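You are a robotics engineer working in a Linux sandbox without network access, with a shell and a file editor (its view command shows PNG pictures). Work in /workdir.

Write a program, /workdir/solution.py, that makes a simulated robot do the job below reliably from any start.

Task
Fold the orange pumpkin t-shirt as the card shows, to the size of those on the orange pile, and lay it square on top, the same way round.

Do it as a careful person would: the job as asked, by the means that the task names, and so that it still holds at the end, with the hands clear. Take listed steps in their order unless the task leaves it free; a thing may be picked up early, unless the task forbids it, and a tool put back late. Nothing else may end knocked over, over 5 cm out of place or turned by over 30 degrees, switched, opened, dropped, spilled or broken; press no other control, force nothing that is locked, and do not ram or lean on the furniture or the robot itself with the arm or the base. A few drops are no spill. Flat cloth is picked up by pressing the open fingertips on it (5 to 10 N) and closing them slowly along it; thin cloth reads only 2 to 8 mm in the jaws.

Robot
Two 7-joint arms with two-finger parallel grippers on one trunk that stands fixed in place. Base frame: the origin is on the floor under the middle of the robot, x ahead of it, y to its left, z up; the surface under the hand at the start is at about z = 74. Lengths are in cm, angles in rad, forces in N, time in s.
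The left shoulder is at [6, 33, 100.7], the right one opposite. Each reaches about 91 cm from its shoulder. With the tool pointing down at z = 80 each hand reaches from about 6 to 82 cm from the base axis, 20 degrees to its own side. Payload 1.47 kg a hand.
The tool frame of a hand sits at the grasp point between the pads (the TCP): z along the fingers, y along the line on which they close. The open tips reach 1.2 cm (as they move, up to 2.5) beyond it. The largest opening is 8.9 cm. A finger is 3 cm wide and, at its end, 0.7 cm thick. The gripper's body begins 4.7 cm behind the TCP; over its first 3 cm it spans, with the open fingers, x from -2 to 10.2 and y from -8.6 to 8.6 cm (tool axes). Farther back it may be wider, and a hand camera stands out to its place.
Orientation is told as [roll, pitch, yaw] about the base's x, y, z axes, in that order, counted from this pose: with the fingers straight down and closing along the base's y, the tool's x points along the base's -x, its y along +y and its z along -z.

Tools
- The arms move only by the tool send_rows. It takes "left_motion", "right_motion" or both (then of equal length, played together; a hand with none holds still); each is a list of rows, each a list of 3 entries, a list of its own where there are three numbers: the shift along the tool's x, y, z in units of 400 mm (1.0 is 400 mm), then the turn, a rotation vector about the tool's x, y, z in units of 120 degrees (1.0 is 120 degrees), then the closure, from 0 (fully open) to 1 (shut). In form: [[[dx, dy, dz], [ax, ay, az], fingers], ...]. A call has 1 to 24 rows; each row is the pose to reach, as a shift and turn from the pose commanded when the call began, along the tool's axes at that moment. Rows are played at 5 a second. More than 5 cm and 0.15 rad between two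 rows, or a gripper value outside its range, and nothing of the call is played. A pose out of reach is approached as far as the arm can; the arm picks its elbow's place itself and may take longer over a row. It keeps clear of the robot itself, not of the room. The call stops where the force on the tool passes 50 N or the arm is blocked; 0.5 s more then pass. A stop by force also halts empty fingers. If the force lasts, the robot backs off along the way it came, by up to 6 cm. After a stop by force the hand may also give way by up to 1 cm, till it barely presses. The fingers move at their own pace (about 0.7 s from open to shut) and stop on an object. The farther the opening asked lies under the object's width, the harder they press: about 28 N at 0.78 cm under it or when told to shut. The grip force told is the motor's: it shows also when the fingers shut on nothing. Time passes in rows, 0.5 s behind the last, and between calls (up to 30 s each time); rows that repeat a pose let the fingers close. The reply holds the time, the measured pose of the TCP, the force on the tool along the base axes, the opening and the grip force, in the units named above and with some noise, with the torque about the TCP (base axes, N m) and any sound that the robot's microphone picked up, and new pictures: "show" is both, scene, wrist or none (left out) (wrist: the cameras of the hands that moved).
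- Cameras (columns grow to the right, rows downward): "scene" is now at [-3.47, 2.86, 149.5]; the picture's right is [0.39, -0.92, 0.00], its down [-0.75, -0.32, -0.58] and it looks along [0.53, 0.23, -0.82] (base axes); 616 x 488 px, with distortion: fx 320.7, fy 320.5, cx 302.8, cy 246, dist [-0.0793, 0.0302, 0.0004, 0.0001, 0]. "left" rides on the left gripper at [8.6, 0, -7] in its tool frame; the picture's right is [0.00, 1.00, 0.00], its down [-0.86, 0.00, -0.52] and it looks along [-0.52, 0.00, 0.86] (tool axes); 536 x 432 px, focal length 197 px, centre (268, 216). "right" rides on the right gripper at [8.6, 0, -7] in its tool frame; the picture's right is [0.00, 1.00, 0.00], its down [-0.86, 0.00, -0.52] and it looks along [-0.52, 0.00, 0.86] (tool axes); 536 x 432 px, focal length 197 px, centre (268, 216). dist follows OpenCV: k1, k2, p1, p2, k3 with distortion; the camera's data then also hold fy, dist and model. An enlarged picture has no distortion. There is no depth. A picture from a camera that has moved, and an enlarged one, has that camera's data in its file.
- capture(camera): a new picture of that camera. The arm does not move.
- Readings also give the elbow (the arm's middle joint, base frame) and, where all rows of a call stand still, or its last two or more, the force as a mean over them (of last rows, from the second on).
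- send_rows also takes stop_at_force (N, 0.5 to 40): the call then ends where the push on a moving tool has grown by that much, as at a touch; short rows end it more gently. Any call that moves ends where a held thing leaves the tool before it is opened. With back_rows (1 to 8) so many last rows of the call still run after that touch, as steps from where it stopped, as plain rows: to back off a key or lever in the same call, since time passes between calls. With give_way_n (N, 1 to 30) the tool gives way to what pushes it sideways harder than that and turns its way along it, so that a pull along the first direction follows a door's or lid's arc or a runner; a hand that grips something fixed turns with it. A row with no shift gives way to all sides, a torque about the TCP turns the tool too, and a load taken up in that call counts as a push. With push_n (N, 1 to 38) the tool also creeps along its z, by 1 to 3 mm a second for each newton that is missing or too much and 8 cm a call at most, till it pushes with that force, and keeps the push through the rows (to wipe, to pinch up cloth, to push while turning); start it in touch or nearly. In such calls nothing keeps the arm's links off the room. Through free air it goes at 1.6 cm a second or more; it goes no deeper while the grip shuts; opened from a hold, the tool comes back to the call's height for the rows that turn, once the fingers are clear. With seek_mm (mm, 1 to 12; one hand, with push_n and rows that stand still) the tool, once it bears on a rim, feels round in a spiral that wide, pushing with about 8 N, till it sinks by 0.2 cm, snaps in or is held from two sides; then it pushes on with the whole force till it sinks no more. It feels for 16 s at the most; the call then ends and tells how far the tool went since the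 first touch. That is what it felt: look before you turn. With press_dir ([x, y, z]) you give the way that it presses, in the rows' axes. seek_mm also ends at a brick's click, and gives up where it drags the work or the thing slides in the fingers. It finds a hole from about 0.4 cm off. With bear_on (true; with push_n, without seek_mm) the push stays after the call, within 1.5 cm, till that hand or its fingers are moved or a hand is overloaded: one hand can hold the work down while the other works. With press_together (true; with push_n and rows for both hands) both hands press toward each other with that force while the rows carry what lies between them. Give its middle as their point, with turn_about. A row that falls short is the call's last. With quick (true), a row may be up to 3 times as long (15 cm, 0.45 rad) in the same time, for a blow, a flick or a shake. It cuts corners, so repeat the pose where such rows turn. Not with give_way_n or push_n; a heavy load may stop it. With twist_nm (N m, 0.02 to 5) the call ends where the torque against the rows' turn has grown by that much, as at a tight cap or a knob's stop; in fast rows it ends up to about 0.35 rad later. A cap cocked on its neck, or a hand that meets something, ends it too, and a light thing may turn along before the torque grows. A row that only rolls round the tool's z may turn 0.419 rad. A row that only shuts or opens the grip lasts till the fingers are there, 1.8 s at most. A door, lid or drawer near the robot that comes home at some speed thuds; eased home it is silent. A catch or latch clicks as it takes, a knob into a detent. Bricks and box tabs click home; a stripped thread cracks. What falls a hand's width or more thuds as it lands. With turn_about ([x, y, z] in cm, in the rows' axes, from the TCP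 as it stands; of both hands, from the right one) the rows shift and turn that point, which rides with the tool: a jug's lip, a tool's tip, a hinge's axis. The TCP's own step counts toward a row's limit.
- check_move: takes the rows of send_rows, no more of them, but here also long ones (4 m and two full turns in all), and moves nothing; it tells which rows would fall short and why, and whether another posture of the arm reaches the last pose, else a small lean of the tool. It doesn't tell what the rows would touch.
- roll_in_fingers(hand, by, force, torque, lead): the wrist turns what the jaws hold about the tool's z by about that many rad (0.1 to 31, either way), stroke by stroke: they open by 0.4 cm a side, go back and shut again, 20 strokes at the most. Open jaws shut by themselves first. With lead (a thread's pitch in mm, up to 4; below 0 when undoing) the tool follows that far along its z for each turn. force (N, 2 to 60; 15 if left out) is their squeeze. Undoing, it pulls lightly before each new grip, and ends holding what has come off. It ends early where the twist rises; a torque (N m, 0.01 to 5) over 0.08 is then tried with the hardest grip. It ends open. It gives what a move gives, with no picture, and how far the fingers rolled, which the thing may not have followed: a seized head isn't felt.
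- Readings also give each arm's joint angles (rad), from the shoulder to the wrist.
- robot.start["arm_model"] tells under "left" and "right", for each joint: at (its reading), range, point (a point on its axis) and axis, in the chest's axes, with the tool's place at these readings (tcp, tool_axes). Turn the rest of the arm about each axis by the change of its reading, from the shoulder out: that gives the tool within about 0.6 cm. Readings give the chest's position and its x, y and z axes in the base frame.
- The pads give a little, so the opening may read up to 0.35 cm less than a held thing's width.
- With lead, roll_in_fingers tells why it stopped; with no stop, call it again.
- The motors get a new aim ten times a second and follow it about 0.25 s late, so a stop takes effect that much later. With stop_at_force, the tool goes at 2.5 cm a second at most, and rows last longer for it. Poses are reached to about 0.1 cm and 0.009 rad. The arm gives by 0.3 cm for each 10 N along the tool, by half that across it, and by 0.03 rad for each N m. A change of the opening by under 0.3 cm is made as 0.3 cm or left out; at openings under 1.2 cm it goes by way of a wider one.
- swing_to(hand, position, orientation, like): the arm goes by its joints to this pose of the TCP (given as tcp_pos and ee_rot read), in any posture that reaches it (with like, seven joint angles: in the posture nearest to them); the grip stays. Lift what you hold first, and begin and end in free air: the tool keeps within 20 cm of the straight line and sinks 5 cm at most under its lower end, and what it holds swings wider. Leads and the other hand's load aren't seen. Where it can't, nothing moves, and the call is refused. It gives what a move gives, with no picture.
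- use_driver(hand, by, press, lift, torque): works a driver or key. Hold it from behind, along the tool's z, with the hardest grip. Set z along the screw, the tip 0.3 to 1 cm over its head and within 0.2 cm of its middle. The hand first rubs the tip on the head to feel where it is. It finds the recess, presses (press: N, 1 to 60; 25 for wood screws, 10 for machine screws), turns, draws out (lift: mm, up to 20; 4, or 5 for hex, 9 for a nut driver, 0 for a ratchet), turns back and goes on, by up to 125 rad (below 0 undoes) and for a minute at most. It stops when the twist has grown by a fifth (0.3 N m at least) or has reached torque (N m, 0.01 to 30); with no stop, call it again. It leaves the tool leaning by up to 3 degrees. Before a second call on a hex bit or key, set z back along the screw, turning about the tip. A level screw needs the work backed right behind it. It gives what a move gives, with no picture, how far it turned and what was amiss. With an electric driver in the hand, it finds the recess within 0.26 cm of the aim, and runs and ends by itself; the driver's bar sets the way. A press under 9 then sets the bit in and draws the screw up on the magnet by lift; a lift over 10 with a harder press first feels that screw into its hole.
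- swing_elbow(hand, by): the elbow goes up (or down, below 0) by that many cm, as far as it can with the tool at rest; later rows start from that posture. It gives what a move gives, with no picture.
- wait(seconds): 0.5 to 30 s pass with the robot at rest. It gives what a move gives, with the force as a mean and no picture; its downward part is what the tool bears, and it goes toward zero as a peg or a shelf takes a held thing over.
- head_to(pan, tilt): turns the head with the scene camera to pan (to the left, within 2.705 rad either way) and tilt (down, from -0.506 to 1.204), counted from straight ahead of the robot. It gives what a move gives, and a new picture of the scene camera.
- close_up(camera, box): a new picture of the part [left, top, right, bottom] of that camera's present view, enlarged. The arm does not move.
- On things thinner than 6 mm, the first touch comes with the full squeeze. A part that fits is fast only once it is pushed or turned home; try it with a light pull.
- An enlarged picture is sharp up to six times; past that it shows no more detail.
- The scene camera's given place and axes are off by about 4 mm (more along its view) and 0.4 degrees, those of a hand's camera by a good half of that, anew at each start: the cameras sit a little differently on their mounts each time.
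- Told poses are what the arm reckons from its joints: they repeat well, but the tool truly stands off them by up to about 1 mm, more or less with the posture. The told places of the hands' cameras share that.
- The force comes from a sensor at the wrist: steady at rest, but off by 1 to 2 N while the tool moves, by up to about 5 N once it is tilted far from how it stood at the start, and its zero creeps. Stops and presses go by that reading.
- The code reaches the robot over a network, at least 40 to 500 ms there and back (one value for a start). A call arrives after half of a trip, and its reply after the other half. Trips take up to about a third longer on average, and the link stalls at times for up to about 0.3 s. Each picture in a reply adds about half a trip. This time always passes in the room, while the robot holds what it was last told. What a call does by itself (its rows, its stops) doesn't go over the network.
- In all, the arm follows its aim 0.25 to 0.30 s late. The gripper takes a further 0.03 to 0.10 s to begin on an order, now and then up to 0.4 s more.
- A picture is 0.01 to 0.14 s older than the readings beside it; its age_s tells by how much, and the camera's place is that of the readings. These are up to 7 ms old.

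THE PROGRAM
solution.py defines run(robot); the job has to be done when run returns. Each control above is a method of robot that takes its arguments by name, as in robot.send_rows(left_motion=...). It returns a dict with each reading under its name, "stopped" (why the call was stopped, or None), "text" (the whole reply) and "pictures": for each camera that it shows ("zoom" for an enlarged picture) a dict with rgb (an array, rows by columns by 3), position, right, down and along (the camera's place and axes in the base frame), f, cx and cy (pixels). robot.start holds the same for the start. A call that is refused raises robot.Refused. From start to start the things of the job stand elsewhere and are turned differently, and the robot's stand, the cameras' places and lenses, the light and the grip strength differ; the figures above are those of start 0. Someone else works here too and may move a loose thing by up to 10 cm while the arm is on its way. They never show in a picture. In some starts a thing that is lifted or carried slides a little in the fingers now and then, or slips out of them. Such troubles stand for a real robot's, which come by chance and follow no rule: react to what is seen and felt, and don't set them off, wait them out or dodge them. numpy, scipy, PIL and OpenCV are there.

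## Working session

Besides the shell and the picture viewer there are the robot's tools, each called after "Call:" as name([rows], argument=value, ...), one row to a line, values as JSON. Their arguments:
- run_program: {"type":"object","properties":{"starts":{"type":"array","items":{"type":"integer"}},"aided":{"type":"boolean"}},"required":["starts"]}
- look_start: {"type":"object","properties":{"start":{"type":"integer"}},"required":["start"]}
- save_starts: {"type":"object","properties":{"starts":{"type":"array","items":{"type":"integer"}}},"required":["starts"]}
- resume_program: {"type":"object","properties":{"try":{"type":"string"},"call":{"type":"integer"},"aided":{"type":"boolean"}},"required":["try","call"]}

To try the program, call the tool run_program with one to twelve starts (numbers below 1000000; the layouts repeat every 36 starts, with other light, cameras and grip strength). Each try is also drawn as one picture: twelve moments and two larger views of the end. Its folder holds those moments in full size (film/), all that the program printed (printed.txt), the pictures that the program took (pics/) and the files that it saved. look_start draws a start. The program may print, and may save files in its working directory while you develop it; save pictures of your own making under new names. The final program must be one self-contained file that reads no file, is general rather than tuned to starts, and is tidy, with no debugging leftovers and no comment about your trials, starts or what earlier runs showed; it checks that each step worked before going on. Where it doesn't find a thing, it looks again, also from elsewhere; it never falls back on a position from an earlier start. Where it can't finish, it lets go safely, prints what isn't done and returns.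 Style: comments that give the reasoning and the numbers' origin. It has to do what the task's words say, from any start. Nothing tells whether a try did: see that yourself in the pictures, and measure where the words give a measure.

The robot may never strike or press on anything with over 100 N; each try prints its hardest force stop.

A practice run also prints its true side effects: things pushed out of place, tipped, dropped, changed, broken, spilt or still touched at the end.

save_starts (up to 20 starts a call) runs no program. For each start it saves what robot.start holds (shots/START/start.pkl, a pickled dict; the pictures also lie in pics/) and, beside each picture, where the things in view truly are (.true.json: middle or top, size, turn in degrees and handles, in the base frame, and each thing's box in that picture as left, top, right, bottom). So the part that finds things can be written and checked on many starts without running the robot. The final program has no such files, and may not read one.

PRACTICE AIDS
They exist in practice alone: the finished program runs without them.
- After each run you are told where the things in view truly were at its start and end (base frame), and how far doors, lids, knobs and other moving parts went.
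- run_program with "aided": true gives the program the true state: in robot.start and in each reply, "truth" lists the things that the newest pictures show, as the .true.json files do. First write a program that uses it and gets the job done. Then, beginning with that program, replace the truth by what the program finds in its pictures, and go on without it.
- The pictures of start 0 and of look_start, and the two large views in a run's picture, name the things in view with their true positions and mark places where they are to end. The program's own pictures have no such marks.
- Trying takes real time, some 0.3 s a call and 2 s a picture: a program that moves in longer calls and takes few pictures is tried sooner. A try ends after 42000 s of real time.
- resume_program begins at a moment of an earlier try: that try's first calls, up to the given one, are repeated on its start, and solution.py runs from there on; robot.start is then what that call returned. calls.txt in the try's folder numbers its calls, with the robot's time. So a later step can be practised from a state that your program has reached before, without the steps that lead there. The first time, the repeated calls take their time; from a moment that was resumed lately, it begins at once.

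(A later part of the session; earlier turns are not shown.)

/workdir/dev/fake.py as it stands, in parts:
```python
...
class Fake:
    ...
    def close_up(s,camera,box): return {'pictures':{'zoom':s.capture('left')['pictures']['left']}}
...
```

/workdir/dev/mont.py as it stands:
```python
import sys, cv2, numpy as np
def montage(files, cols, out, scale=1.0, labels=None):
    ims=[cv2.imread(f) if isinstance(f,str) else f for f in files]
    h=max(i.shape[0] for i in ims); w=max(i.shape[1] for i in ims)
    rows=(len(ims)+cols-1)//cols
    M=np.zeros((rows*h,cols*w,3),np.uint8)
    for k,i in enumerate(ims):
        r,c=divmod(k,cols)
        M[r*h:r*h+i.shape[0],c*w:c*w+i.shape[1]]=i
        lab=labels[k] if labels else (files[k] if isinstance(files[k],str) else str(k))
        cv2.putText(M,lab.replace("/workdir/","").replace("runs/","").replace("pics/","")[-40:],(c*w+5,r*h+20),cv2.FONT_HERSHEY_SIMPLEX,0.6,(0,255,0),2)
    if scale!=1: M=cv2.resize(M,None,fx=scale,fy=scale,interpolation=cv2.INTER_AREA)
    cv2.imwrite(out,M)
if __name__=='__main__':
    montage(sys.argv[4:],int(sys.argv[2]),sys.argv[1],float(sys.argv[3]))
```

Call:
run_program(starts=[146,151,157,162,165,173])

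```text
start 146: the program ran to its end; ended at 387 s after 175 calls; force stops 0; side effects: none; picture: runs/049_start146/film.png
truly, at the start (base frame, cm): orange pumpkin t-shirt middle [51.3, 28.9, 74.2], its own corners (two of the hem, then the upper outer ends) [[30.1, 43.0, 74.2], [31.5, 12.9, 74.2], [62.4, 6.4, 74.3], [60.3, 52.4, 74.3]], the middle of its top edge [69.3, 29.8, 74.2], 100% lying open; fudge bar middle [44.5, -12.5, 75.1], turned -4.0 degrees; folded pumpkin t-shirt middle [45.6, 65.3, 77.0], turned -99.0 degrees; folded pumpkin t-shirt middle [44.8, 64.7, 75.0], turned -102.0 degrees; orange treat box left inner wall middle [45.0, -24.2, 74.1], turned to 0.0 degrees (shut 90.0, open 0.0); orange treat box left wall top middle [45.0, -26.9, 74.1], turned to 0.0 degrees (shut 90.0, open 0.0)
truly, at the end (base frame, cm): orange pumpkin t-shirt middle [43.5, 64.8, 79.2], its own corners (two of the hem, then the upper outer ends) [[53.2, 67.0, 78.8], [51.8, 61.7, 79.1], [46.9, 65.7, 79.9], [44.1, 60.6, 79.0]], the middle of its top edge [54.0, 66.3, 78.8], 28% lying open; orange treat box left front ear middle [37.4, -30.3, 74.1], turned to -0.0 degrees (shut 90.0, open 0.0); orange treat box left wall top middle [45.0, -26.9, 74.1], turned to 0.0 degrees (shut 90.0, open 0.0); orange treat box left outer wall middle [45.0, -29.7, 74.1], turned to -0.0 degrees (shut 90.0, open 0.0); orange treat box left inner wall middle [45.0, -24.2, 74.1], turned to 0.0 degrees (shut 90.0, open 0.0); orange treat box front wall middle [37.3, -41.0, 74.1], turned to 0.0 degrees (shut 90.0, open 0.0); fudge bar middle [44.5, -12.5, 75.1], turned -4.0 degrees; orange treat box middle [45.0, -41.0, 74.1], turned -90.0 degrees; orange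 treat box left back ear middle [52.6, -30.3, 74.1], turned to 0.0 degrees (shut 90.0, open 0.0); folded pumpkin t-shirt middle [44.9, 64.9, 77.0], turned -92.0 degrees; orange treat box back wall middle [52.7, -41.0, 74.1], turned to -0.0 degrees (shut 90.0, open 0.0); folded pumpkin t-shirt middle [44.3, 64.4, 75.0], turned -95.0 degrees; orange treat box right front ear middle [37.4, -51.8, 74.1], turned to -0.0 degrees (shut 90.0, open 0.0); orange treat box left lid wing middle [60.4, -31.6, 74.1], turned to 0.0 degrees (shut 90.0, open 0.0); orange treat box right outer wall middle [45.0, -52.3, 74.1], turned to -0.0 degrees (shut 90.0, open 0.0); orange treat box lid middle [60.2, -41.0, 74.1], turned to -0.0 degrees (shut 90.0, open 0.0)
truly, parts that move: orange treat box left inner wall turns from 90 (shut) to 0 (open) degrees: 0 at the start, 0 to 0 on the way, 0 at the end; orange treat box left wall top turns from 90 (shut) to 0 (open) degrees: 0 at the start, 0 to 0 on the way, 0 at the end; orange treat box left outer wall turns from 90 (shut) to 0 (open) degrees: -0 at the start, -0 to -0 on the way, -0 at the end; orange treat box left back ear turns from 90 (shut) to 0 (open) degrees: 0 at the start, 0 to 0 on the way, 0 at the end; orange treat box left front ear turns from 90 (shut) to 0 (open) degrees: -0 at the start, -0 to -0 on the way, -0 at the end; orange treat box left lid wing turns from 90 (shut) to 0 (open) degrees: 0 at the start, 0 to 0 on the way, 0 at the end; orange treat box back wall turns from 90 (shut) to 0 (open) degrees: -0 at the start, -0 to -0 on the way, -0 at the end; orange treat box front wall turns from 90 (shut) to 0 (open) degrees: 0 at the start, 0 to 0 on the way, 0 at the end
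The stack measures 17.2 x 19.4 cm; its edges are within 0.6 cm of the pile's.

start 151: the program ran to its end; ended at 357 s after 176 calls; force stops 0; side effects: none; picture: runs/049_start151/film.png
truly, at the start (base frame, cm): orange pumpkin t-shirt middle [53.4, 32.7, 74.2], its own corners (two of the hem, then the upper outer ends) [[30.9, 44.5, 74.2], [35.4, 14.7, 74.2], [66.8, 11.4, 74.3], [59.9, 56.9, 74.3]], the middle of its top edge [71.2, 35.4, 74.2], 100% lying open; fudge bar middle [44.5, -7.5, 75.1], turned -4.0 degrees; orange treat box left inner wall middle [45.0, -19.2, 74.1], turned to 0.0 degrees (shut 90.0, open 0.0); folded pumpkin t-shirt middle [46.0, 68.9, 77.0], turned -86.0 degrees; orange treat box left wall top middle [45.0, -21.9, 74.1], turned to 0.0 degrees (shut 90.0, open 0.0); folded pumpkin t-shirt middle [45.6, 68.2, 75.0], turned -89.0 degrees; orange treat box left outer wall middle [45.0, -24.7, 74.1], turned to -0.0 degrees (shut 90.0, open 0.0); orange treat box left back ear middle [52.6, -25.3, 74.1], turned to 0.0 degrees (shut 90.0, open 0.0); orange treat box left front ear middle [37.4, -25.3, 74.1], turned to -0.0 degrees (shut 90.0, open 0.0); orange treat box left lid wing middle [60.4, -26.6, 74.1], turned to 0.0 degrees (shut 90.0, open 0.0)
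truly, at the end (base frame, cm): orange pumpkin t-shirt middle [45.5, 68.9, 79.2], its own corners (two of the hem, then the upper outer ends) [[54.6, 73.8, 78.9], [53.4, 67.1, 79.2], [50.6, 73.0, 79.5], [46.6, 65.7, 79.6]], the middle of its top edge [55.4, 70.5, 78.6], 28% lying open; orange treat box left front ear middle [37.4, -25.3, 74.1], turned to -0.0 degrees (shut 90.0, open 0.0); orange treat box front wall middle [37.3, -36.0, 74.1], turned to 0.0 degrees (shut 90.0, open 0.0); orange treat box left outer wall middle [45.0, -24.7, 74.1], turned to -0.0 degrees (shut 90.0, open 0.0); orange treat box left wall top middle [45.0, -21.9, 74.1], turned to 0.0 degrees (shut 90.0, open 0.0); orange treat box left inner wall middle [45.0, -19.2, 74.1], turned to 0.0 degrees (shut 90.0, open 0.0); orange treat box middle [45.0, -36.0, 74.1], turned -90.0 degrees; orange treat box left back ear middle [52.6, -25.3, 74.1], turned to 0.0 degrees (shut 90.0, open 0.0); orange treat box back wall middle [52.7, -36.0, 74.1], turned to -0.0 degrees (shut 90.0, open 0.0); orange treat box right front ear middle [37.4, -46.8, 74.1], turned to -0.0 degrees (shut 90.0, open 0.0); folded pumpkin t-shirt middle [46.3, 68.9, 77.0], turned -88.0 degrees; fudge bar middle [44.5, -7.5, 75.1], turned -4.0 degrees; orange treat box right outer wall middle [45.0, -47.3, 74.1], turned to -0.0 degrees (shut 90.0, open 0.0); folded pumpkin t-shirt middle [45.8, 68.3, 75.0], turned -90.0 degrees; orange treat box right wall top middle [45.0, -50.1, 74.1], turned to 0.0 degrees (shut 90.0, open 0.0); orange treat box left lid wing middle [60.4, -26.6, 74.1], turned to 0.0 degrees (shut 90.0, open 0.0)
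truly, parts that move: orange treat box left inner wall turns from 90 (shut) to 0 (open) degrees: 0 at the start, 0 to 0 on the way, 0 at the end; orange treat box left wall top turns from 90 (shut) to 0 (open) degrees: 0 at the start, 0 to 0 on the way, 0 at the end; orange treat box left outer wall turns from 90 (shut) to 0 (open) degrees: -0 at the start, -0 to -0 on the way, -0 at the end; orange treat box left back ear turns from 90 (shut) to 0 (open) degrees: 0 at the start, 0 to 0 on the way, 0 at the end; orange treat box left front ear turns from 90 (shut) to 0 (open) degrees: -0 at the start, -0 to -0 on the way, -0 at the end; orange treat box left lid wing turns from 90 (shut) to 0 (open) degrees: 0 at the start, 0 to 0 on the way, 0 at the end; orange treat box back wall turns from 90 (shut) to 0 (open) degrees: -0 at the start, -0 to -0 on the way, -0 at the end; orange treat box front wall turns from 90 (shut) to 0 (open) degrees: 0 at the start, 0 to 0 on the way, 0 at the end
The stack measures 17.2 x 19.6 cm; its edges are within 1.0 cm of the pile's.

start 157: the program ran to its end; ended at 371 s after 176 calls; force stops 0; side effects: none; picture: runs/049_start157/film.png
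truly, at the start (base frame, cm): orange pumpkin t-shirt middle [56.3, 29.9, 74.2], its own corners (two of the hem, then the upper outer ends) [[35.0, 43.8, 74.2], [36.6, 13.8, 74.2], [67.6, 7.5, 74.3], [65.1, 53.4, 74.3]], the middle of its top edge [74.3, 30.9, 74.2], 100% lying open; fudge bar middle [49.5, -12.5, 75.1], turned -4.0 degrees; folded pumpkin t-shirt middle [51.7, 65.4, 77.0], turned -97.0 degrees; folded pumpkin t-shirt middle [50.9, 64.8, 75.0], turned -99.0 degrees; orange treat box left inner wall middle [50.0, -24.2, 74.1], turned to 0.0 degrees (shut 90.0, open 0.0); orange treat box left wall top middle [50.0, -26.9, 74.1], turned to 0.0 degrees (shut 90.0, open 0.0); orange treat box left outer wall middle [50.0, -29.7, 74.1], turned to -0.0 degrees (shut 90.0, open 0.0); orange treat box left front ear middle [42.4, -30.3, 74.1], turned to -0.0 degrees (shut 90.0, open 0.0)
truly, at the end (base frame, cm): orange pumpkin t-shirt middle [51.0, 65.4, 79.2], its own corners (two of the hem, then the upper outer ends) [[60.3, 68.9, 78.6], [59.1, 60.4, 78.7], [54.4, 68.6, 79.5], [51.3, 61.7, 79.4]], the middle of its top edge [61.8, 64.5, 78.2], 29% lying open; orange treat box left front ear middle [42.4, -30.3, 74.1], turned to -0.0 degrees (shut 90.0, open 0.0); orange treat box left wall top middle [50.0, -26.9, 74.1], turned to 0.0 degrees (shut 90.0, open 0.0); orange treat box left outer wall middle [50.0, -29.7, 74.1], turned to -0.0 degrees (shut 90.0, open 0.0); orange treat box left inner wall middle [50.0, -24.2, 74.1], turned to 0.0 degrees (shut 90.0, open 0.0); orange treat box front wall middle [42.3, -41.0, 74.1], turned to 0.0 degrees (shut 90.0, open 0.0); fudge bar middle [49.5, -12.5, 75.1], turned -4.0 degrees; folded pumpkin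 t-shirt middle [52.1, 65.3, 77.0], turned -98.0 degrees; orange treat box middle [50.0, -41.0, 74.1], turned -90.0 degrees; orange treat box left back ear middle [57.6, -30.3, 74.1], turned to 0.0 degrees (shut 90.0, open 0.0); folded pumpkin t-shirt middle [51.4, 64.8, 75.0], turned -100.0 degrees; orange treat box right front ear middle [42.4, -51.8, 74.1], turned to -0.0 degrees (shut 90.0, open 0.0); orange treat box back wall middle [57.7, -41.0, 74.1], turned to -0.0 degrees (shut 90.0, open 0.0); orange treat box right outer wall middle [50.0, -52.3, 74.1], turned to -0.0 degrees (shut 90.0, open 0.0); orange treat box left lid wing middle [65.4, -31.6, 74.1], turned to 0.0 degrees (shut 90.0, open 0.0); orange treat box right wall top middle [50.0, -55.1, 74.1], turned to 0.0 degrees (shut 90.0, open 0.0)
truly, parts that move: orange treat box left inner wall turns from 90 (shut) to 0 (open) degrees: 0 at the start, 0 to 0 on the way, 0 at the end; orange treat box left wall top turns from 90 (shut) to 0 (open) degrees: 0 at the start, 0 to 0 on the way, 0 at the end; orange treat box left outer wall turns from 90 (shut) to 0 (open) degrees: -0 at the start, -0 to -0 on the way, -0 at the end; orange treat box left front ear turns from 90 (shut) to 0 (open) degrees: -0 at the start, -0 to -0 on the way, -0 at the end; orange treat box left back ear turns from 90 (shut) to 0 (open) degrees: 0 at the start, 0 to 0 on the way, 0 at the end; orange treat box left lid wing turns from 90 (shut) to 0 (open) degrees: 0 at the start, 0 to 0 on the way, 0 at the end; orange treat box front wall turns from 90 (shut) to 0 (open) degrees: 0 at the start, 0 to 0 on the way, 0 at the end; orange treat box back wall turns from 90 (shut) to 0 (open) degrees: -0 at the start, -0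 to -0 on the way, -0 at the end
The stack measures 16.8 x 20.2 cm; its edges are within 1.2 cm of the pile's.

start 162: the program ran to its end; ended at 369 s after 176 calls; force stops 0; side effects: none; picture: runs/049_start162/film.png
truly, at the start (base frame, cm): orange pumpkin t-shirt middle [53.3, 26.6, 74.2], its own corners (two of the hem, then the upper outer ends) [[30.9, 38.6, 74.2], [35.1, 8.8, 74.2], [66.5, 5.2, 74.3], [60.1, 50.8, 74.3]], the middle of its top edge [71.1, 29.1, 74.2], 100% lying open; folded pumpkin t-shirt middle [48.5, 65.8, 77.0], turned -83.0 degrees; folded pumpkin t-shirt middle [48.0, 65.3, 75.0], turned -86.0 degrees; fudge bar middle [44.5, -12.5, 75.1], turned -4.0 degrees; orange treat box left inner wall middle [45.0, -24.2, 74.1], turned to 0.0 degrees (shut 90.0, open 0.0); orange treat box left wall top middle [45.0, -26.9, 74.1], turned to 0.0 degrees (shut 90.0, open 0.0); orange treat box left outer wall middle [45.0, -29.7, 74.1], turned to -0.0 degrees (shut 90.0, open 0.0); orange treat box left back ear middle [52.6, -30.2, 74.1], turned to 0.0 degrees (shut 90.0, open 0.0); orange treat box left front ear middle [37.4, -30.2, 74.1], turned to -0.0 degrees (shut 90.0, open 0.0); orange treat box left lid wing middle [60.4, -31.5, 74.1], turned to 0.0 degrees (shut 90.0, open 0.0)
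truly, at the end (base frame, cm): orange pumpkin t-shirt middle [47.8, 65.5, 79.3], its own corners (two of the hem, then the upper outer ends) [[56.5, 69.0, 78.6], [56.1, 64.2, 78.3], [51.8, 70.6, 80.0], [48.8, 63.1, 79.6]], the middle of its top edge [57.9, 66.2, 78.2], 28% lying open; orange treat box left front ear middle [37.4, -30.2, 74.1], turned to -0.0 degrees (shut 90.0, open 0.0); orange treat box left wall top middle [45.0, -26.9, 74.1], turned to 0.0 degrees (shut 90.0, open 0.0); orange treat box left outer wall middle [45.0, -29.7, 74.1], turned to -0.0 degrees (shut 90.0, open 0.0); orange treat box left inner wall middle [45.0, -24.2, 74.1], turned to 0.0 degrees (shut 90.0, open 0.0); orange treat box front wall middle [37.3, -41.0, 74.1], turned to 0.0 degrees (shut 90.0, open 0.0); fudge bar middle [44.5, -12.5, 75.1], turned -4.0 degrees; orange treat box middle [45.0, -41.0, 74.1], turned -90.0 degrees; orange treat box left back ear middle [52.6, -30.2, 74.1], turned to 0.0 degrees (shut 90.0, open 0.0); folded pumpkin t-shirt middle [48.9, 65.8, 77.0], turned -83.0 degrees; orange treat box back wall middle [52.7, -41.0, 74.1], turned to -0.0 degrees (shut 90.0, open 0.0); folded pumpkin t-shirt middle [48.4, 65.4, 75.0], turned -86.0 degrees; orange treat box right front ear middle [37.4, -51.8, 74.1], turned to -0.0 degrees (shut 90.0, open 0.0); orange treat box left lid wing middle [60.4, -31.5, 74.1], turned to 0.0 degrees (shut 90.0, open 0.0); orange treat box right outer wall middle [45.0, -52.3, 74.1], turned to -0.0 degrees (shut 90.0, open 0.0); orange treat box lid middle [60.2, -41.0, 74.1], turned to -0.0 degrees (shut 90.0, open 0.0)
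truly, parts that move: orange treat box left inner wall turns from 90 (shut) to 0 (open) degrees: 0 at the start, 0 to 0 on the way, 0 at the end; orange treat box left wall top turns from 90 (shut) to 0 (open) degrees: 0 at the start, 0 to 0 on the way, 0 at the end; orange treat box left outer wall turns from 90 (shut) to 0 (open) degrees: -0 at the start, -0 to -0 on the way, -0 at the end; orange treat box left back ear turns from 90 (shut) to 0 (open) degrees: 0 at the start, 0 to 0 on the way, 0 at the end; orange treat box left front ear turns from 90 (shut) to 0 (open) degrees: -0 at the start, -0 to -0 on the way, -0 at the end; orange treat box left lid wing turns from 90 (shut) to 0 (open) degrees: 0 at the start, 0 to 0 on the way, 0 at the end; orange treat box back wall turns from 90 (shut) to 0 (open) degrees: -0 at the start, -0 to -0 on the way, -0 at the end; orange treat box lid turns from 90 (shut) to 0 (open) degrees: -0 at the start, -0 to -0 on the way, -0 at the end
The stack measures 16.4 x 19.5 cm; its edges are within 0.8 cm of the pile's.

start 165: the program ran to its end; ended at 395 s after 177 calls; force stops 0; side effects: none; picture: runs/049_start165/film.png
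truly, at the start (base frame, cm): orange pumpkin t-shirt middle [57.3, 31.7, 74.2], its own corners (two of the hem, then the upper outer ends) [[36.8, 46.8, 74.2], [36.8, 16.6, 74.2], [67.4, 8.7, 74.3], [67.4, 54.7, 74.3]], the middle of its top edge [75.3, 31.7, 74.2], 100% lying open; fudge bar middle [49.5, -7.5, 75.1], turned -4.0 degrees; orange treat box left inner wall middle [50.0, -19.2, 74.1], turned to 0.0 degrees (shut 90.0, open 0.0); orange treat box left wall top middle [50.0, -21.9, 74.1], turned to 0.0 degrees (shut 90.0, open 0.0); orange treat box left outer wall middle [50.0, -24.7, 74.1], turned to -0.0 degrees (shut 90.0, open 0.0); orange treat box left front ear middle [42.4, -25.3, 74.1], turned to -0.0 degrees (shut 90.0, open 0.0); orange treat box left back ear middle [57.6, -25.3, 74.1], turned to 0.0 degrees (shut 90.0, open 0.0)
truly, at the end (base frame, cm): orange pumpkin t-shirt middle [53.8, 70.7, 79.2], its own corners (two of the hem, then the upper outer ends) [[62.6, 74.0, 78.9], [62.9, 68.0, 79.0], [59.0, 74.5, 80.0], [55.3, 66.6, 79.1]], the middle of its top edge [63.9, 71.3, 78.2], 26% lying open; orange treat box left front ear middle [42.4, -25.3, 74.1], turned to -0.0 degrees (shut 90.0, open 0.0); orange treat box front wall middle [42.3, -36.0, 74.1], turned to 0.0 degrees (shut 90.0, open 0.0); orange treat box left outer wall middle [50.0, -24.7, 74.1], turned to -0.0 degrees (shut 90.0, open 0.0); orange treat box left wall top middle [50.0, -21.9, 74.1], turned to 0.0 degrees (shut 90.0, open 0.0); orange treat box left inner wall middle [50.0, -19.2, 74.1], turned to 0.0 degrees (shut 90.0, open 0.0); orange treat box middle [50.0, -36.0, 74.1], turned -90.0 degrees; folded pumpkin t-shirt middle [54.4, 71.1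, 77.0], turned -85.0 degrees; orange treat box right front ear middle [42.4, -46.8, 74.1], turned to -0.0 degrees (shut 90.0, open 0.0); orange treat box left back ear middle [57.6, -25.3, 74.1], turned to 0.0 degrees (shut 90.0, open 0.0); folded pumpkin t-shirt middle [54.0, 70.7, 75.0], turned -87.0 degrees; fudge bar middle [49.5, -7.5, 75.1], turned -4.0 degrees; orange treat box back wall middle [57.7, -36.0, 74.1], turned to -0.0 degrees (shut 90.0, open 0.0); orange treat box right outer wall middle [50.0, -47.3, 74.1], turned to -0.0 degrees (shut 90.0, open 0.0); orange treat box right wall top middle [50.0, -50.1, 74.1], turned to 0.0 degrees (shut 90.0, open 0.0); orange treat box right inner wall middle [50.0, -52.8, 74.1], turned to 0.0 degrees (shut 90.0, open 0.0)
truly, parts that move: orange treat box left inner wall turns from 90 (shut) to 0 (open) degrees: 0 at the start, 0 to 0 on the way, 0 at the end; orange treat box left wall top turns from 90 (shut) to 0 (open) degrees: 0 at the start, 0 to 0 on the way, 0 at the end; orange treat box left outer wall turns from 90 (shut) to 0 (open) degrees: -0 at the start, -0 to -0 on the way, -0 at the end; orange treat box left front ear turns from 90 (shut) to 0 (open) degrees: -0 at the start, -0 to -0 on the way, -0 at the end; orange treat box left back ear turns from 90 (shut) to 0 (open) degrees: 0 at the start, 0 to 0 on the way, 0 at the end; orange treat box left lid wing turns from 90 (shut) to 0 (open) degrees: 0 at the start, 0 to 0 on the way, 0 at the end; orange treat box front wall turns from 90 (shut) to 0 (open) degrees: 0 at the start, 0 to 0 on the way, 0 at the end; orange treat box back wall turns from 90 (shut) to 0 (open) degrees: -0 at the start, -0 to -0 on the way, -0 at the end
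The stack measures 16.4 x 19.4 cm; its edges are within 0.9 cm of the pile's.

start 173: the program ran to its end; ended at 361 s after 178 calls; force stops 0; side effects: none; picture: runs/049_start173/film.png
truly, at the start (base frame, cm): orange pumpkin t-shirt middle [63.9, 26.6, 74.2], its own corners (two of the hem, then the upper outer ends) [[43.9, 42.3, 74.2], [42.9, 12.2, 74.2], [73.2, 3.2, 74.3], [74.8, 49.2, 74.3]], the middle of its top edge [81.9, 25.9, 74.2], 100% lying open; fudge bar middle [54.5, -12.5, 75.1], turned -4.0 degrees; folded pumpkin t-shirt middle [57.9, 65.7, 77.0], turned -97.0 degrees; folded pumpkin t-shirt middle [57.2, 65.0, 75.0], turned -99.0 degrees
truly, at the end (base frame, cm): orange pumpkin t-shirt middle [57.3, 65.3, 79.2], its own corners (two of the hem, then the upper outer ends) [[66.5, 66.2, 78.7], [65.7, 62.4, 78.8], [62.5, 69.3, 79.9], [58.2, 61.7, 79.4]], the middle of its top edge [67.4, 64.4, 78.3], 28% lying open; orange treat box left front ear middle [47.4, -30.3, 74.1], turned to -0.0 degrees (shut 90.0, open 0.0); orange treat box front wall middle [47.3, -41.0, 74.1], turned to 0.0 degrees (shut 90.0, open 0.0); orange treat box left wall top middle [55.0, -26.9, 74.1], turned to 0.0 degrees (shut 90.0, open 0.0); orange treat box left outer wall middle [55.0, -29.7, 74.1], turned to -0.0 degrees (shut 90.0, open 0.0); orange treat box left inner wall middle [55.0, -24.2, 74.1], turned to 0.0 degrees (shut 90.0, open 0.0); folded pumpkin t-shirt middle [58.2, 65.5, 77.0], turned -95.0 degrees; folded pumpkin t-shirt middle [57.6, 64.9, 75.0], turned -98.0 degrees; fudge bar middle [54.5, -12.5, 75.1], turned -4.0 degrees; orange treat box middle [55.0, -41.0, 74.1], turned -90.0 degrees;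 orange treat box right front ear middle [47.4, -51.8, 74.1], turned to -0.0 degrees (shut 90.0, open 0.0); orange treat box left back ear middle [62.6, -30.3, 74.1], turned to 0.0 degrees (shut 90.0, open 0.0); orange treat box back wall middle [62.7, -41.0, 74.1], turned to -0.0 degrees (shut 90.0, open 0.0); orange treat box right outer wall middle [55.0, -52.3, 74.1], turned to -0.0 degrees (shut 90.0, open 0.0); orange treat box right wall top middle [55.0, -55.1, 74.1], turned to 0.0 degrees (shut 90.0, open 0.0); orange treat box left lid wing middle [70.4, -31.6, 74.1], turned to 0.0 degrees (shut 90.0, open 0.0)
truly, parts that move: orange treat box left front ear turns from 90 (shut) to 0 (open) degrees: -0 at the start, -0 to -0 on the way, -0 at the end; orange treat box left inner wall turns from 90 (shut) to 0 (open) degrees: 0 at the start, 0 to 0 on the way, 0 at the end; orange treat box left wall top turns from 90 (shut) to 0 (open) degrees: 0 at the start, 0 to 0 on the way, 0 at the end; orange treat box left outer wall turns from 90 (shut) to 0 (open) degrees: -0 at the start, -0 to -0 on the way, -0 at the end; orange treat box left back ear turns from 90 (shut) to 0 (open) degrees: 0 at the start, 0 to 0 on the way, 0 at the end; orange treat box front wall turns from 90 (shut) to 0 (open) degrees: 0 at the start, 0 to 0 on the way, 0 at the end; orange treat box right front ear turns from 90 (shut) to 0 (open) degrees: -0 at the start, -0 to -0 on the way, -0 at the end; orange treat box back wall turns from 90 (shut) to 0 (open) degrees: -0 at the start, -0 to -0 on the way, -0 at the end
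The stack measures 16.8 x 19.4 cm; its edges are within 0.8 cm of the pile's.
```

```bash
cd /workdir; cmp solution.py dev/final_v3.py && echo same; python3 dev/stages.py /tmp/b.png -1 12 330 runs/049_*; cat dev/stages.py
```

```text
same
"""plan views of the looks of unaided runs: stages.py out.png which(comma list of look indices) scale dirs..."""
import sys,glob,json,cv2,numpy as np
out,which,k=sys.argv[1],[int(x) for x in sys.argv[2].split(',')],float(sys.argv[3])
N=int(sys.argv[4]); rows=[]
def plan(p,rgb,c,h,k,N):
    g=c+((N/2-np.arange(N))[:,None]+1j*(N/2-np.arange(N)))/k
    r=np.dstack([g.real,g.imag,np.full(g.shape,74+h)])-p['position']; d=r@p['along']
    return cv2.remap(rgb,(p['cx']-.5+p['f']*(r@p['right'])/d).astype(np.float32),(p['cy']-.5+p['f']*(r@p['down'])/d).astype(np.float32),cv2.INTER_CUBIC)
for d in sys.argv[5:]:
    L=[(f,json.load(open(f))) for f in sorted(glob.glob(d+'/pics/*_left.json'))[1:]]
    L=[(f,p) for f,p in L if p['position'][2]>113]
    row=[]
    for i in which:
        f,p=L[i]; h=5.5 if p['position'][2]<116 else .8
        im=plan(p,cv2.imread(f[:-4]+'png'),complex(*p['position'][:2]),h,k,N)
        cv2.putText(im,d.split('start')[-1]+':'+f.split('/')[-1][:3],(2,12),0,.45,(0,140,0),1); row.append(im)
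    rows.append(np.hstack(row))
if len(which)==1:
    c=min(len(rows),3); rows+= [rows[0]*0]*(-len(rows)%c); rows=[np.hstack(rows[i:i+c]) for i in range(0,len(rows),c)]
cv2.imwrite(out,np.vstack(rows))
```

View /tmp/b.png

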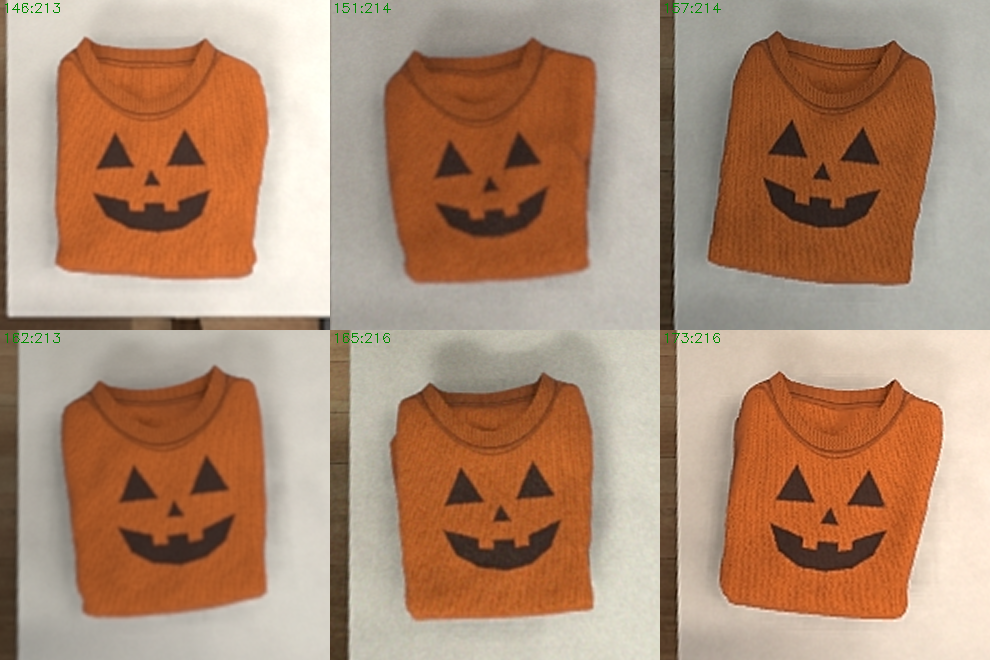

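```bash
cd /workdir; python3 dev/stages.py /tmp/b.png 2,3,4,5,6,7 5 260 runs/049_start146 runs/049_start151 runs/049_start157 runs/049_start162
```

```text
(no output)
```

View /tmp/b.png

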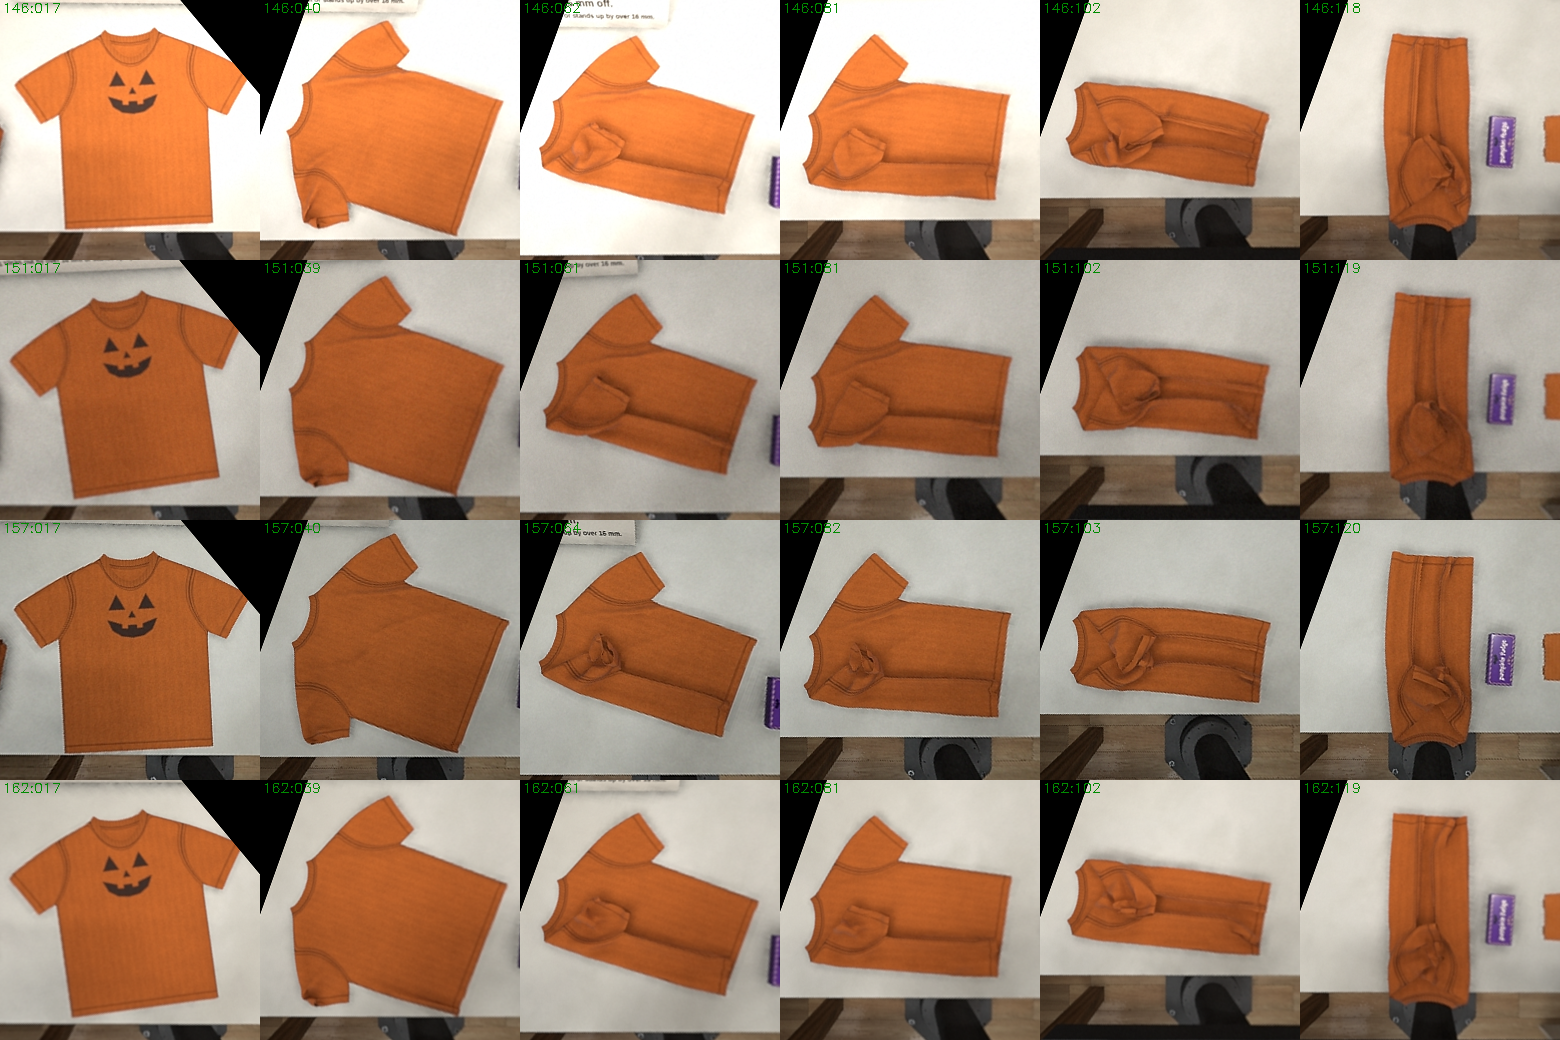

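```bash
cd /workdir; ls runs | head -8; ls runs/001*/pics | head -20; cat dev/stereo.py; cat dev/top.py; ls *.png *.md notes* 2>/dev/null
```

```text
002_start0
003_start0
004_start0
005_start0
006_start0
007_start0
008_start0
009_start0
import sys,pickle,numpy as np,cv2
def hmap(f):
    mid,ps=pickle.load(open(f,'rb')); k=14; n=24*k
    X=mid.real+12-np.arange(n)[:,None]/k+np.zeros((n,n)); Y=mid.imag+12-np.arange(n)/k+np.zeros((n,n))
    def warp(p,h,im):
        r=np.dstack([X,Y,np.zeros((n,n))+h])-p['position']; d=r@p['along']
        return cv2.remap(im,(p['cx']-.5+p['f']*(r@p['right'])/d).astype(np.float32),(p['cy']-.5+p['f']*(r@p['down'])/d).astype(np.float32),cv2.INTER_LINEAR)
    gs=[]
    for p in ps:
        g=np.log(np.asarray(p['rgb'],np.float32)[...,:2].sum(2)+5); gs.append(np.clip(cv2.GaussianBlur(g,(0,0),.7)-cv2.GaussianBlur(g,(0,0),3),-.03,.03))
    hs=np.arange(77.5,83,.05); S=[]; B=lambda a:cv2.GaussianBlur(a,(0,0),8)
    for h in hs:
        a,b=(warp(p,h,g) for p,g in zip(ps,gs)); S.append(B(a*b)/np.sqrt(B(a*a)*B(b*b)+1e-14))
    H=hs[np.argmax(S,0)]; rgb=warp(ps[0],80.5,np.asarray(ps[0]['rgb'])); m=rgb[...,2]<.55*rgb[...,0]
    im=cv2.addWeighted(cv2.applyColorMap(np.clip((H-78)/4.2*255,0,255).astype(np.uint8),cv2.COLORMAP_JET),.7,rgb[...,::-1].copy(),.3,0); im[~m]=255
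    for r in range(40,n-20,32):
        for c in range(56,n-40,44): cv2.putText(im,'%.1f'%(H[r,c]-78),(c-12,r+4),0,.42,(0,0,0),1)
    print(f,np.percentile(H[cv2.erode(m.astype(np.uint8),np.ones((15,15)))>0]-78,[10,50,90,98]).round(1))
    return np.vstack([im,rgb[...,::-1]])
cv2.imwrite('/tmp/a.png',np.hstack([hmap(f) for f in sys.argv[1:]]))
import sys,glob
sys.path.insert(0,'/workdir/dev')
from geo import *; from mont import montage
# top.py run x0 x1 y0 y1 scale z cols [names]
R=sorted(glob.glob('/workdir/runs/'+sys.argv[1]+'*'))[-1]
x0,x1,y0,y1,s,z=map(float,sys.argv[2:8]); cols=int(sys.argv[8])
fs=[f for f in sorted(glob.glob(R+'/pics/*.png')) if '/000_' not in f]
if sys.argv[9:]: fs=[fs[int(i)] for i in sys.argv[9:]]
montage([ortho(load(f),z,x0,x1,y0,y1,s) for f in fs],cols,'/tmp/b.png',labels=fs)ls: cannot access 'runs/001*/pics': No such file or directory
```

```bash
cd /workdir; ls -la runs/002_start0 runs/002_start0/pics | head -50; ls runs/00[2-4]*/pics/*zoom*.png | head
```

```text
runs/002_start0:
total 992
drwxr-xr-x   2 agent agent   4096 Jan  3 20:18 .
drwxr-xr-x 128 agent agent   4096 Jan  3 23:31 ..
-rw-r--r--   1 agent agent    116 Jan  1  1970 calls.txt
-rw-r--r--   1 agent agent 994196 Jan  1  1970 film.png
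-rw-r--r--   1 agent agent    742 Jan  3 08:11 printed.txt
-rw-r--r--   1 agent agent    426 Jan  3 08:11 solution.pyls: cannot access 'runs/002_start0/pics': No such file or directory
ls: cannot access 'runs/00[2-4]*/pics/*zoom*.png': No such file or directory
```

```bash
cd /workdir; cat runs/002_start0/solution.py; find . /tmp -iname "*card*" 2>/dev/null | head; python3 -c "
import cv2
im=cv2.imread('start0/pics/000_scene.png'); cv2.imwrite('/tmp/a.png',im)"
```

```text
import numpy as np
def run(robot):
    r=robot.close_up(camera="scene", box=[240,55,390,175])
    print(r["text"])
    r=robot.close_up(camera="left", box=[330,110,480,240])
    r=robot.close_up(camera="left", box=[90,90,330,290])
    r=robot.close_up(camera="left", box=[160,270,350,380])
    r=robot.head_to(pan=0.0,tilt=0.8)
    r=robot.head_to(pan=-0.6,tilt=0.8)
    r=robot.head_to(pan=1.2,tilt=0.8)
    print(r["text"])
```

View /tmp/a.png

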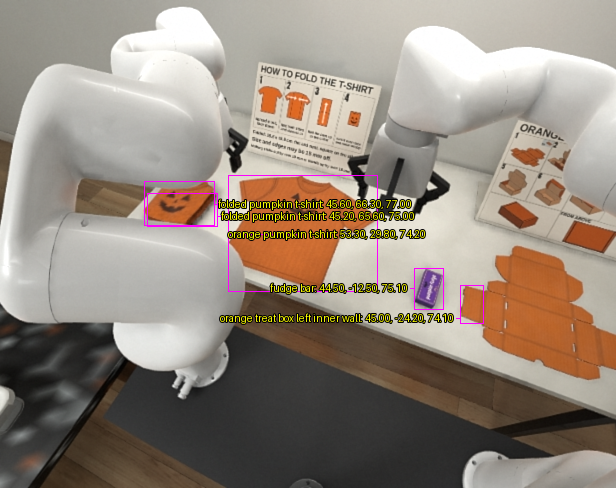

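```bash
cd /workdir; cat > solution.py <<'E'
def run(robot):
    robot.close_up(camera="scene", box=[240,55,390,175])
    robot.close_up(camera="scene", box=[245,100,355,187])
E
```

```text
(no output)
```

Call:
run_program(starts=[0], aided=true)

```text
start 0: the program ran to its end; ended at 0 s after 2 calls; force stops 0; side effects: none; picture: runs/050_start0/film.png
truly, at the start (base frame, cm): orange pumpkin t-shirt middle [53.3, 29.8, 74.2], its own corners (two of the hem, then the upper outer ends) [[32.2, 44.1, 74.2], [33.4, 14.0, 74.2], [64.2, 7.2, 74.3], [62.5, 53.2, 74.3]], the middle of its top edge [71.3, 30.5, 74.2], 100% lying open; fudge bar middle [44.5, -12.5, 75.1], turned -4.0 degrees; folded pumpkin t-shirt middle [45.6, 66.3, 77.0], turned -87.0 degrees; folded pumpkin t-shirt middle [45.2, 65.6, 75.0], turned -90.0 degrees; orange treat box left inner wall middle [45.0, -24.2, 74.1], turned to 0.0 degrees (shut 90.0, open 0.0)
truly, at the end (base frame, cm): orange pumpkin t-shirt middle [53.3, 29.8, 74.2], its own corners (two of the hem, then the upper outer ends) [[32.2, 44.1, 74.2], [33.4, 14.0, 74.2], [64.2, 7.2, 74.3], [62.5, 53.2, 74.3]], the middle of its top edge [71.3, 30.5, 74.2], 100% lying open; fudge bar middle [44.5, -12.5, 75.1], turned -4.0 degrees; folded pumpkin t-shirt middle [45.6, 66.3, 77.0], turned -87.0 degrees; folded pumpkin t-shirt middle [45.2, 65.6, 75.0], turned -90.0 degrees; orange treat box left inner wall middle [45.0, -24.2, 74.1], turned to 0.0 degrees (shut 90.0, open 0.0)
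truly, parts that move: orange treat box left inner wall turns from 90 (shut) to 0 (open) degrees: 0 at the start, 0 to 0 on the way, 0 at the end
```

```bash
cd /workdir; cp dev/final_v3.py solution.py; python3 dev/mont.py /tmp/a.png 2 1.2 runs/050_start0/pics/*zoom*.png; cp /tmp/a.png dev/card.png
```

```text
(no output)
```

View /tmp/a.png

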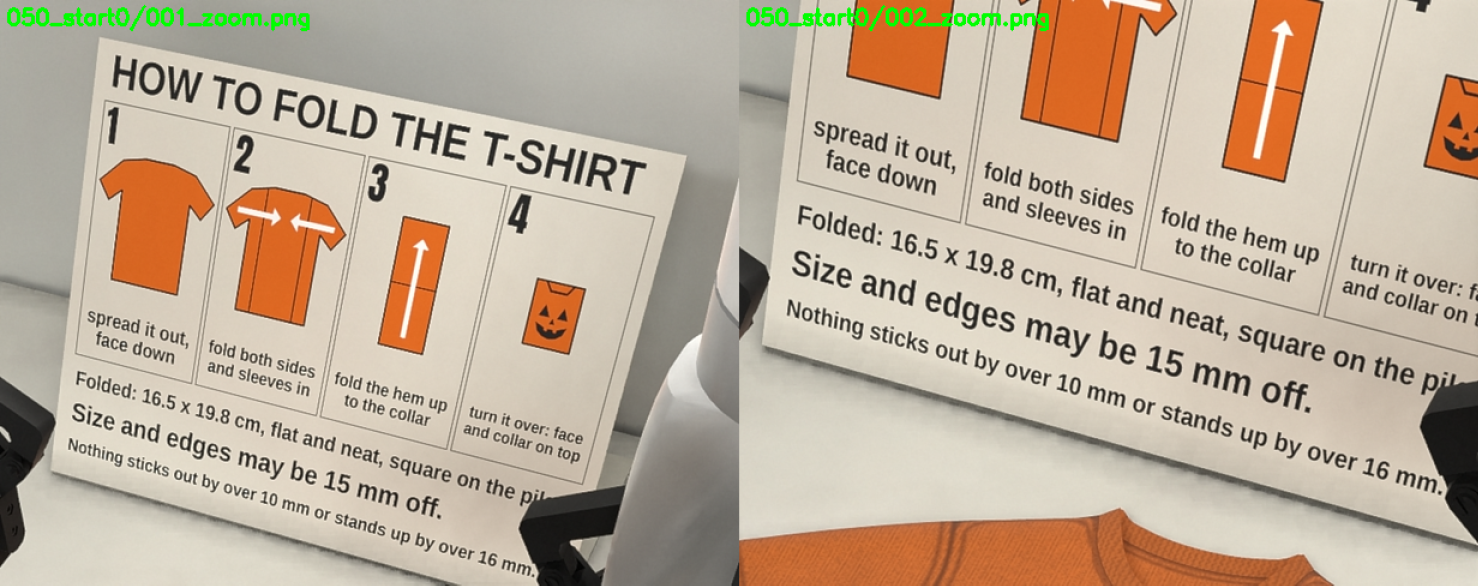

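```bash
cd /workdir; for d in runs/046_* runs/048_*; do echo $d $(grep "SEEN PILE" $d/log.txt | tail -1 | grep -o "\[.*\]"); done; python3 dev/stereo.py runs/048_*/s.pkl
```

```text
runs/046_start109 [81.2]
runs/046_start21 [80.5]
runs/046_start56 [80.7]
runs/046_start57 [81.2]
runs/046_start59 [80.9]
runs/046_start74 [80.9]
runs/048_start101 [81.3]
runs/048_start29 [81.0]
runs/048_start65 [80.8]
runs/048_start101/s.pkl [1.  2.1 2.8 3.1]
runs/048_start29/s.pkl [1.5 2.2 2.7 2.9]
runs/048_start65/s.pkl [1.5 2.2 2.6 2.7]
```

View /tmp/a.png

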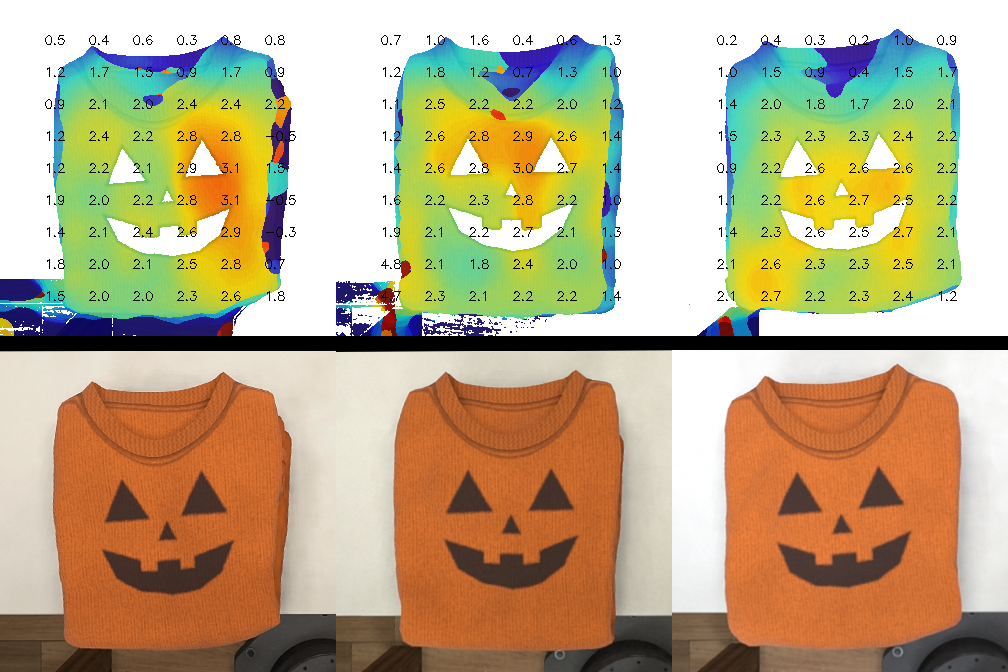

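```bash
cd /workdir; ls -d runs/04[4-9]*/pics | tr '\n' ' '; sed -i 's/c=min(len(rows),3)/c=min(len(rows),3 if len(rows)<7 else 6)/' dev/stages.py; python3 dev/stages.py /tmp/b.png 3 4.6 250 runs/045_* runs/047_start2[4-8] runs/049_* runs/048_*
```

```text
runs/044_start21/pics runs/045_start21/pics runs/046_start109/pics runs/046_start21/pics runs/046_start56/pics runs/046_start57/pics runs/046_start59/pics runs/046_start74/pics runs/047_start24/pics runs/047_start25/pics runs/047_start26/pics runs/047_start27/pics runs/047_start28/pics runs/047_start29/pics runs/048_start101/pics runs/048_start29/pics runs/048_start65/pics runs/049_start146/pics runs/049_start151/pics runs/049_start157/pics runs/049_start162/pics runs/049_start165/pics runs/049_start173/pics 
```

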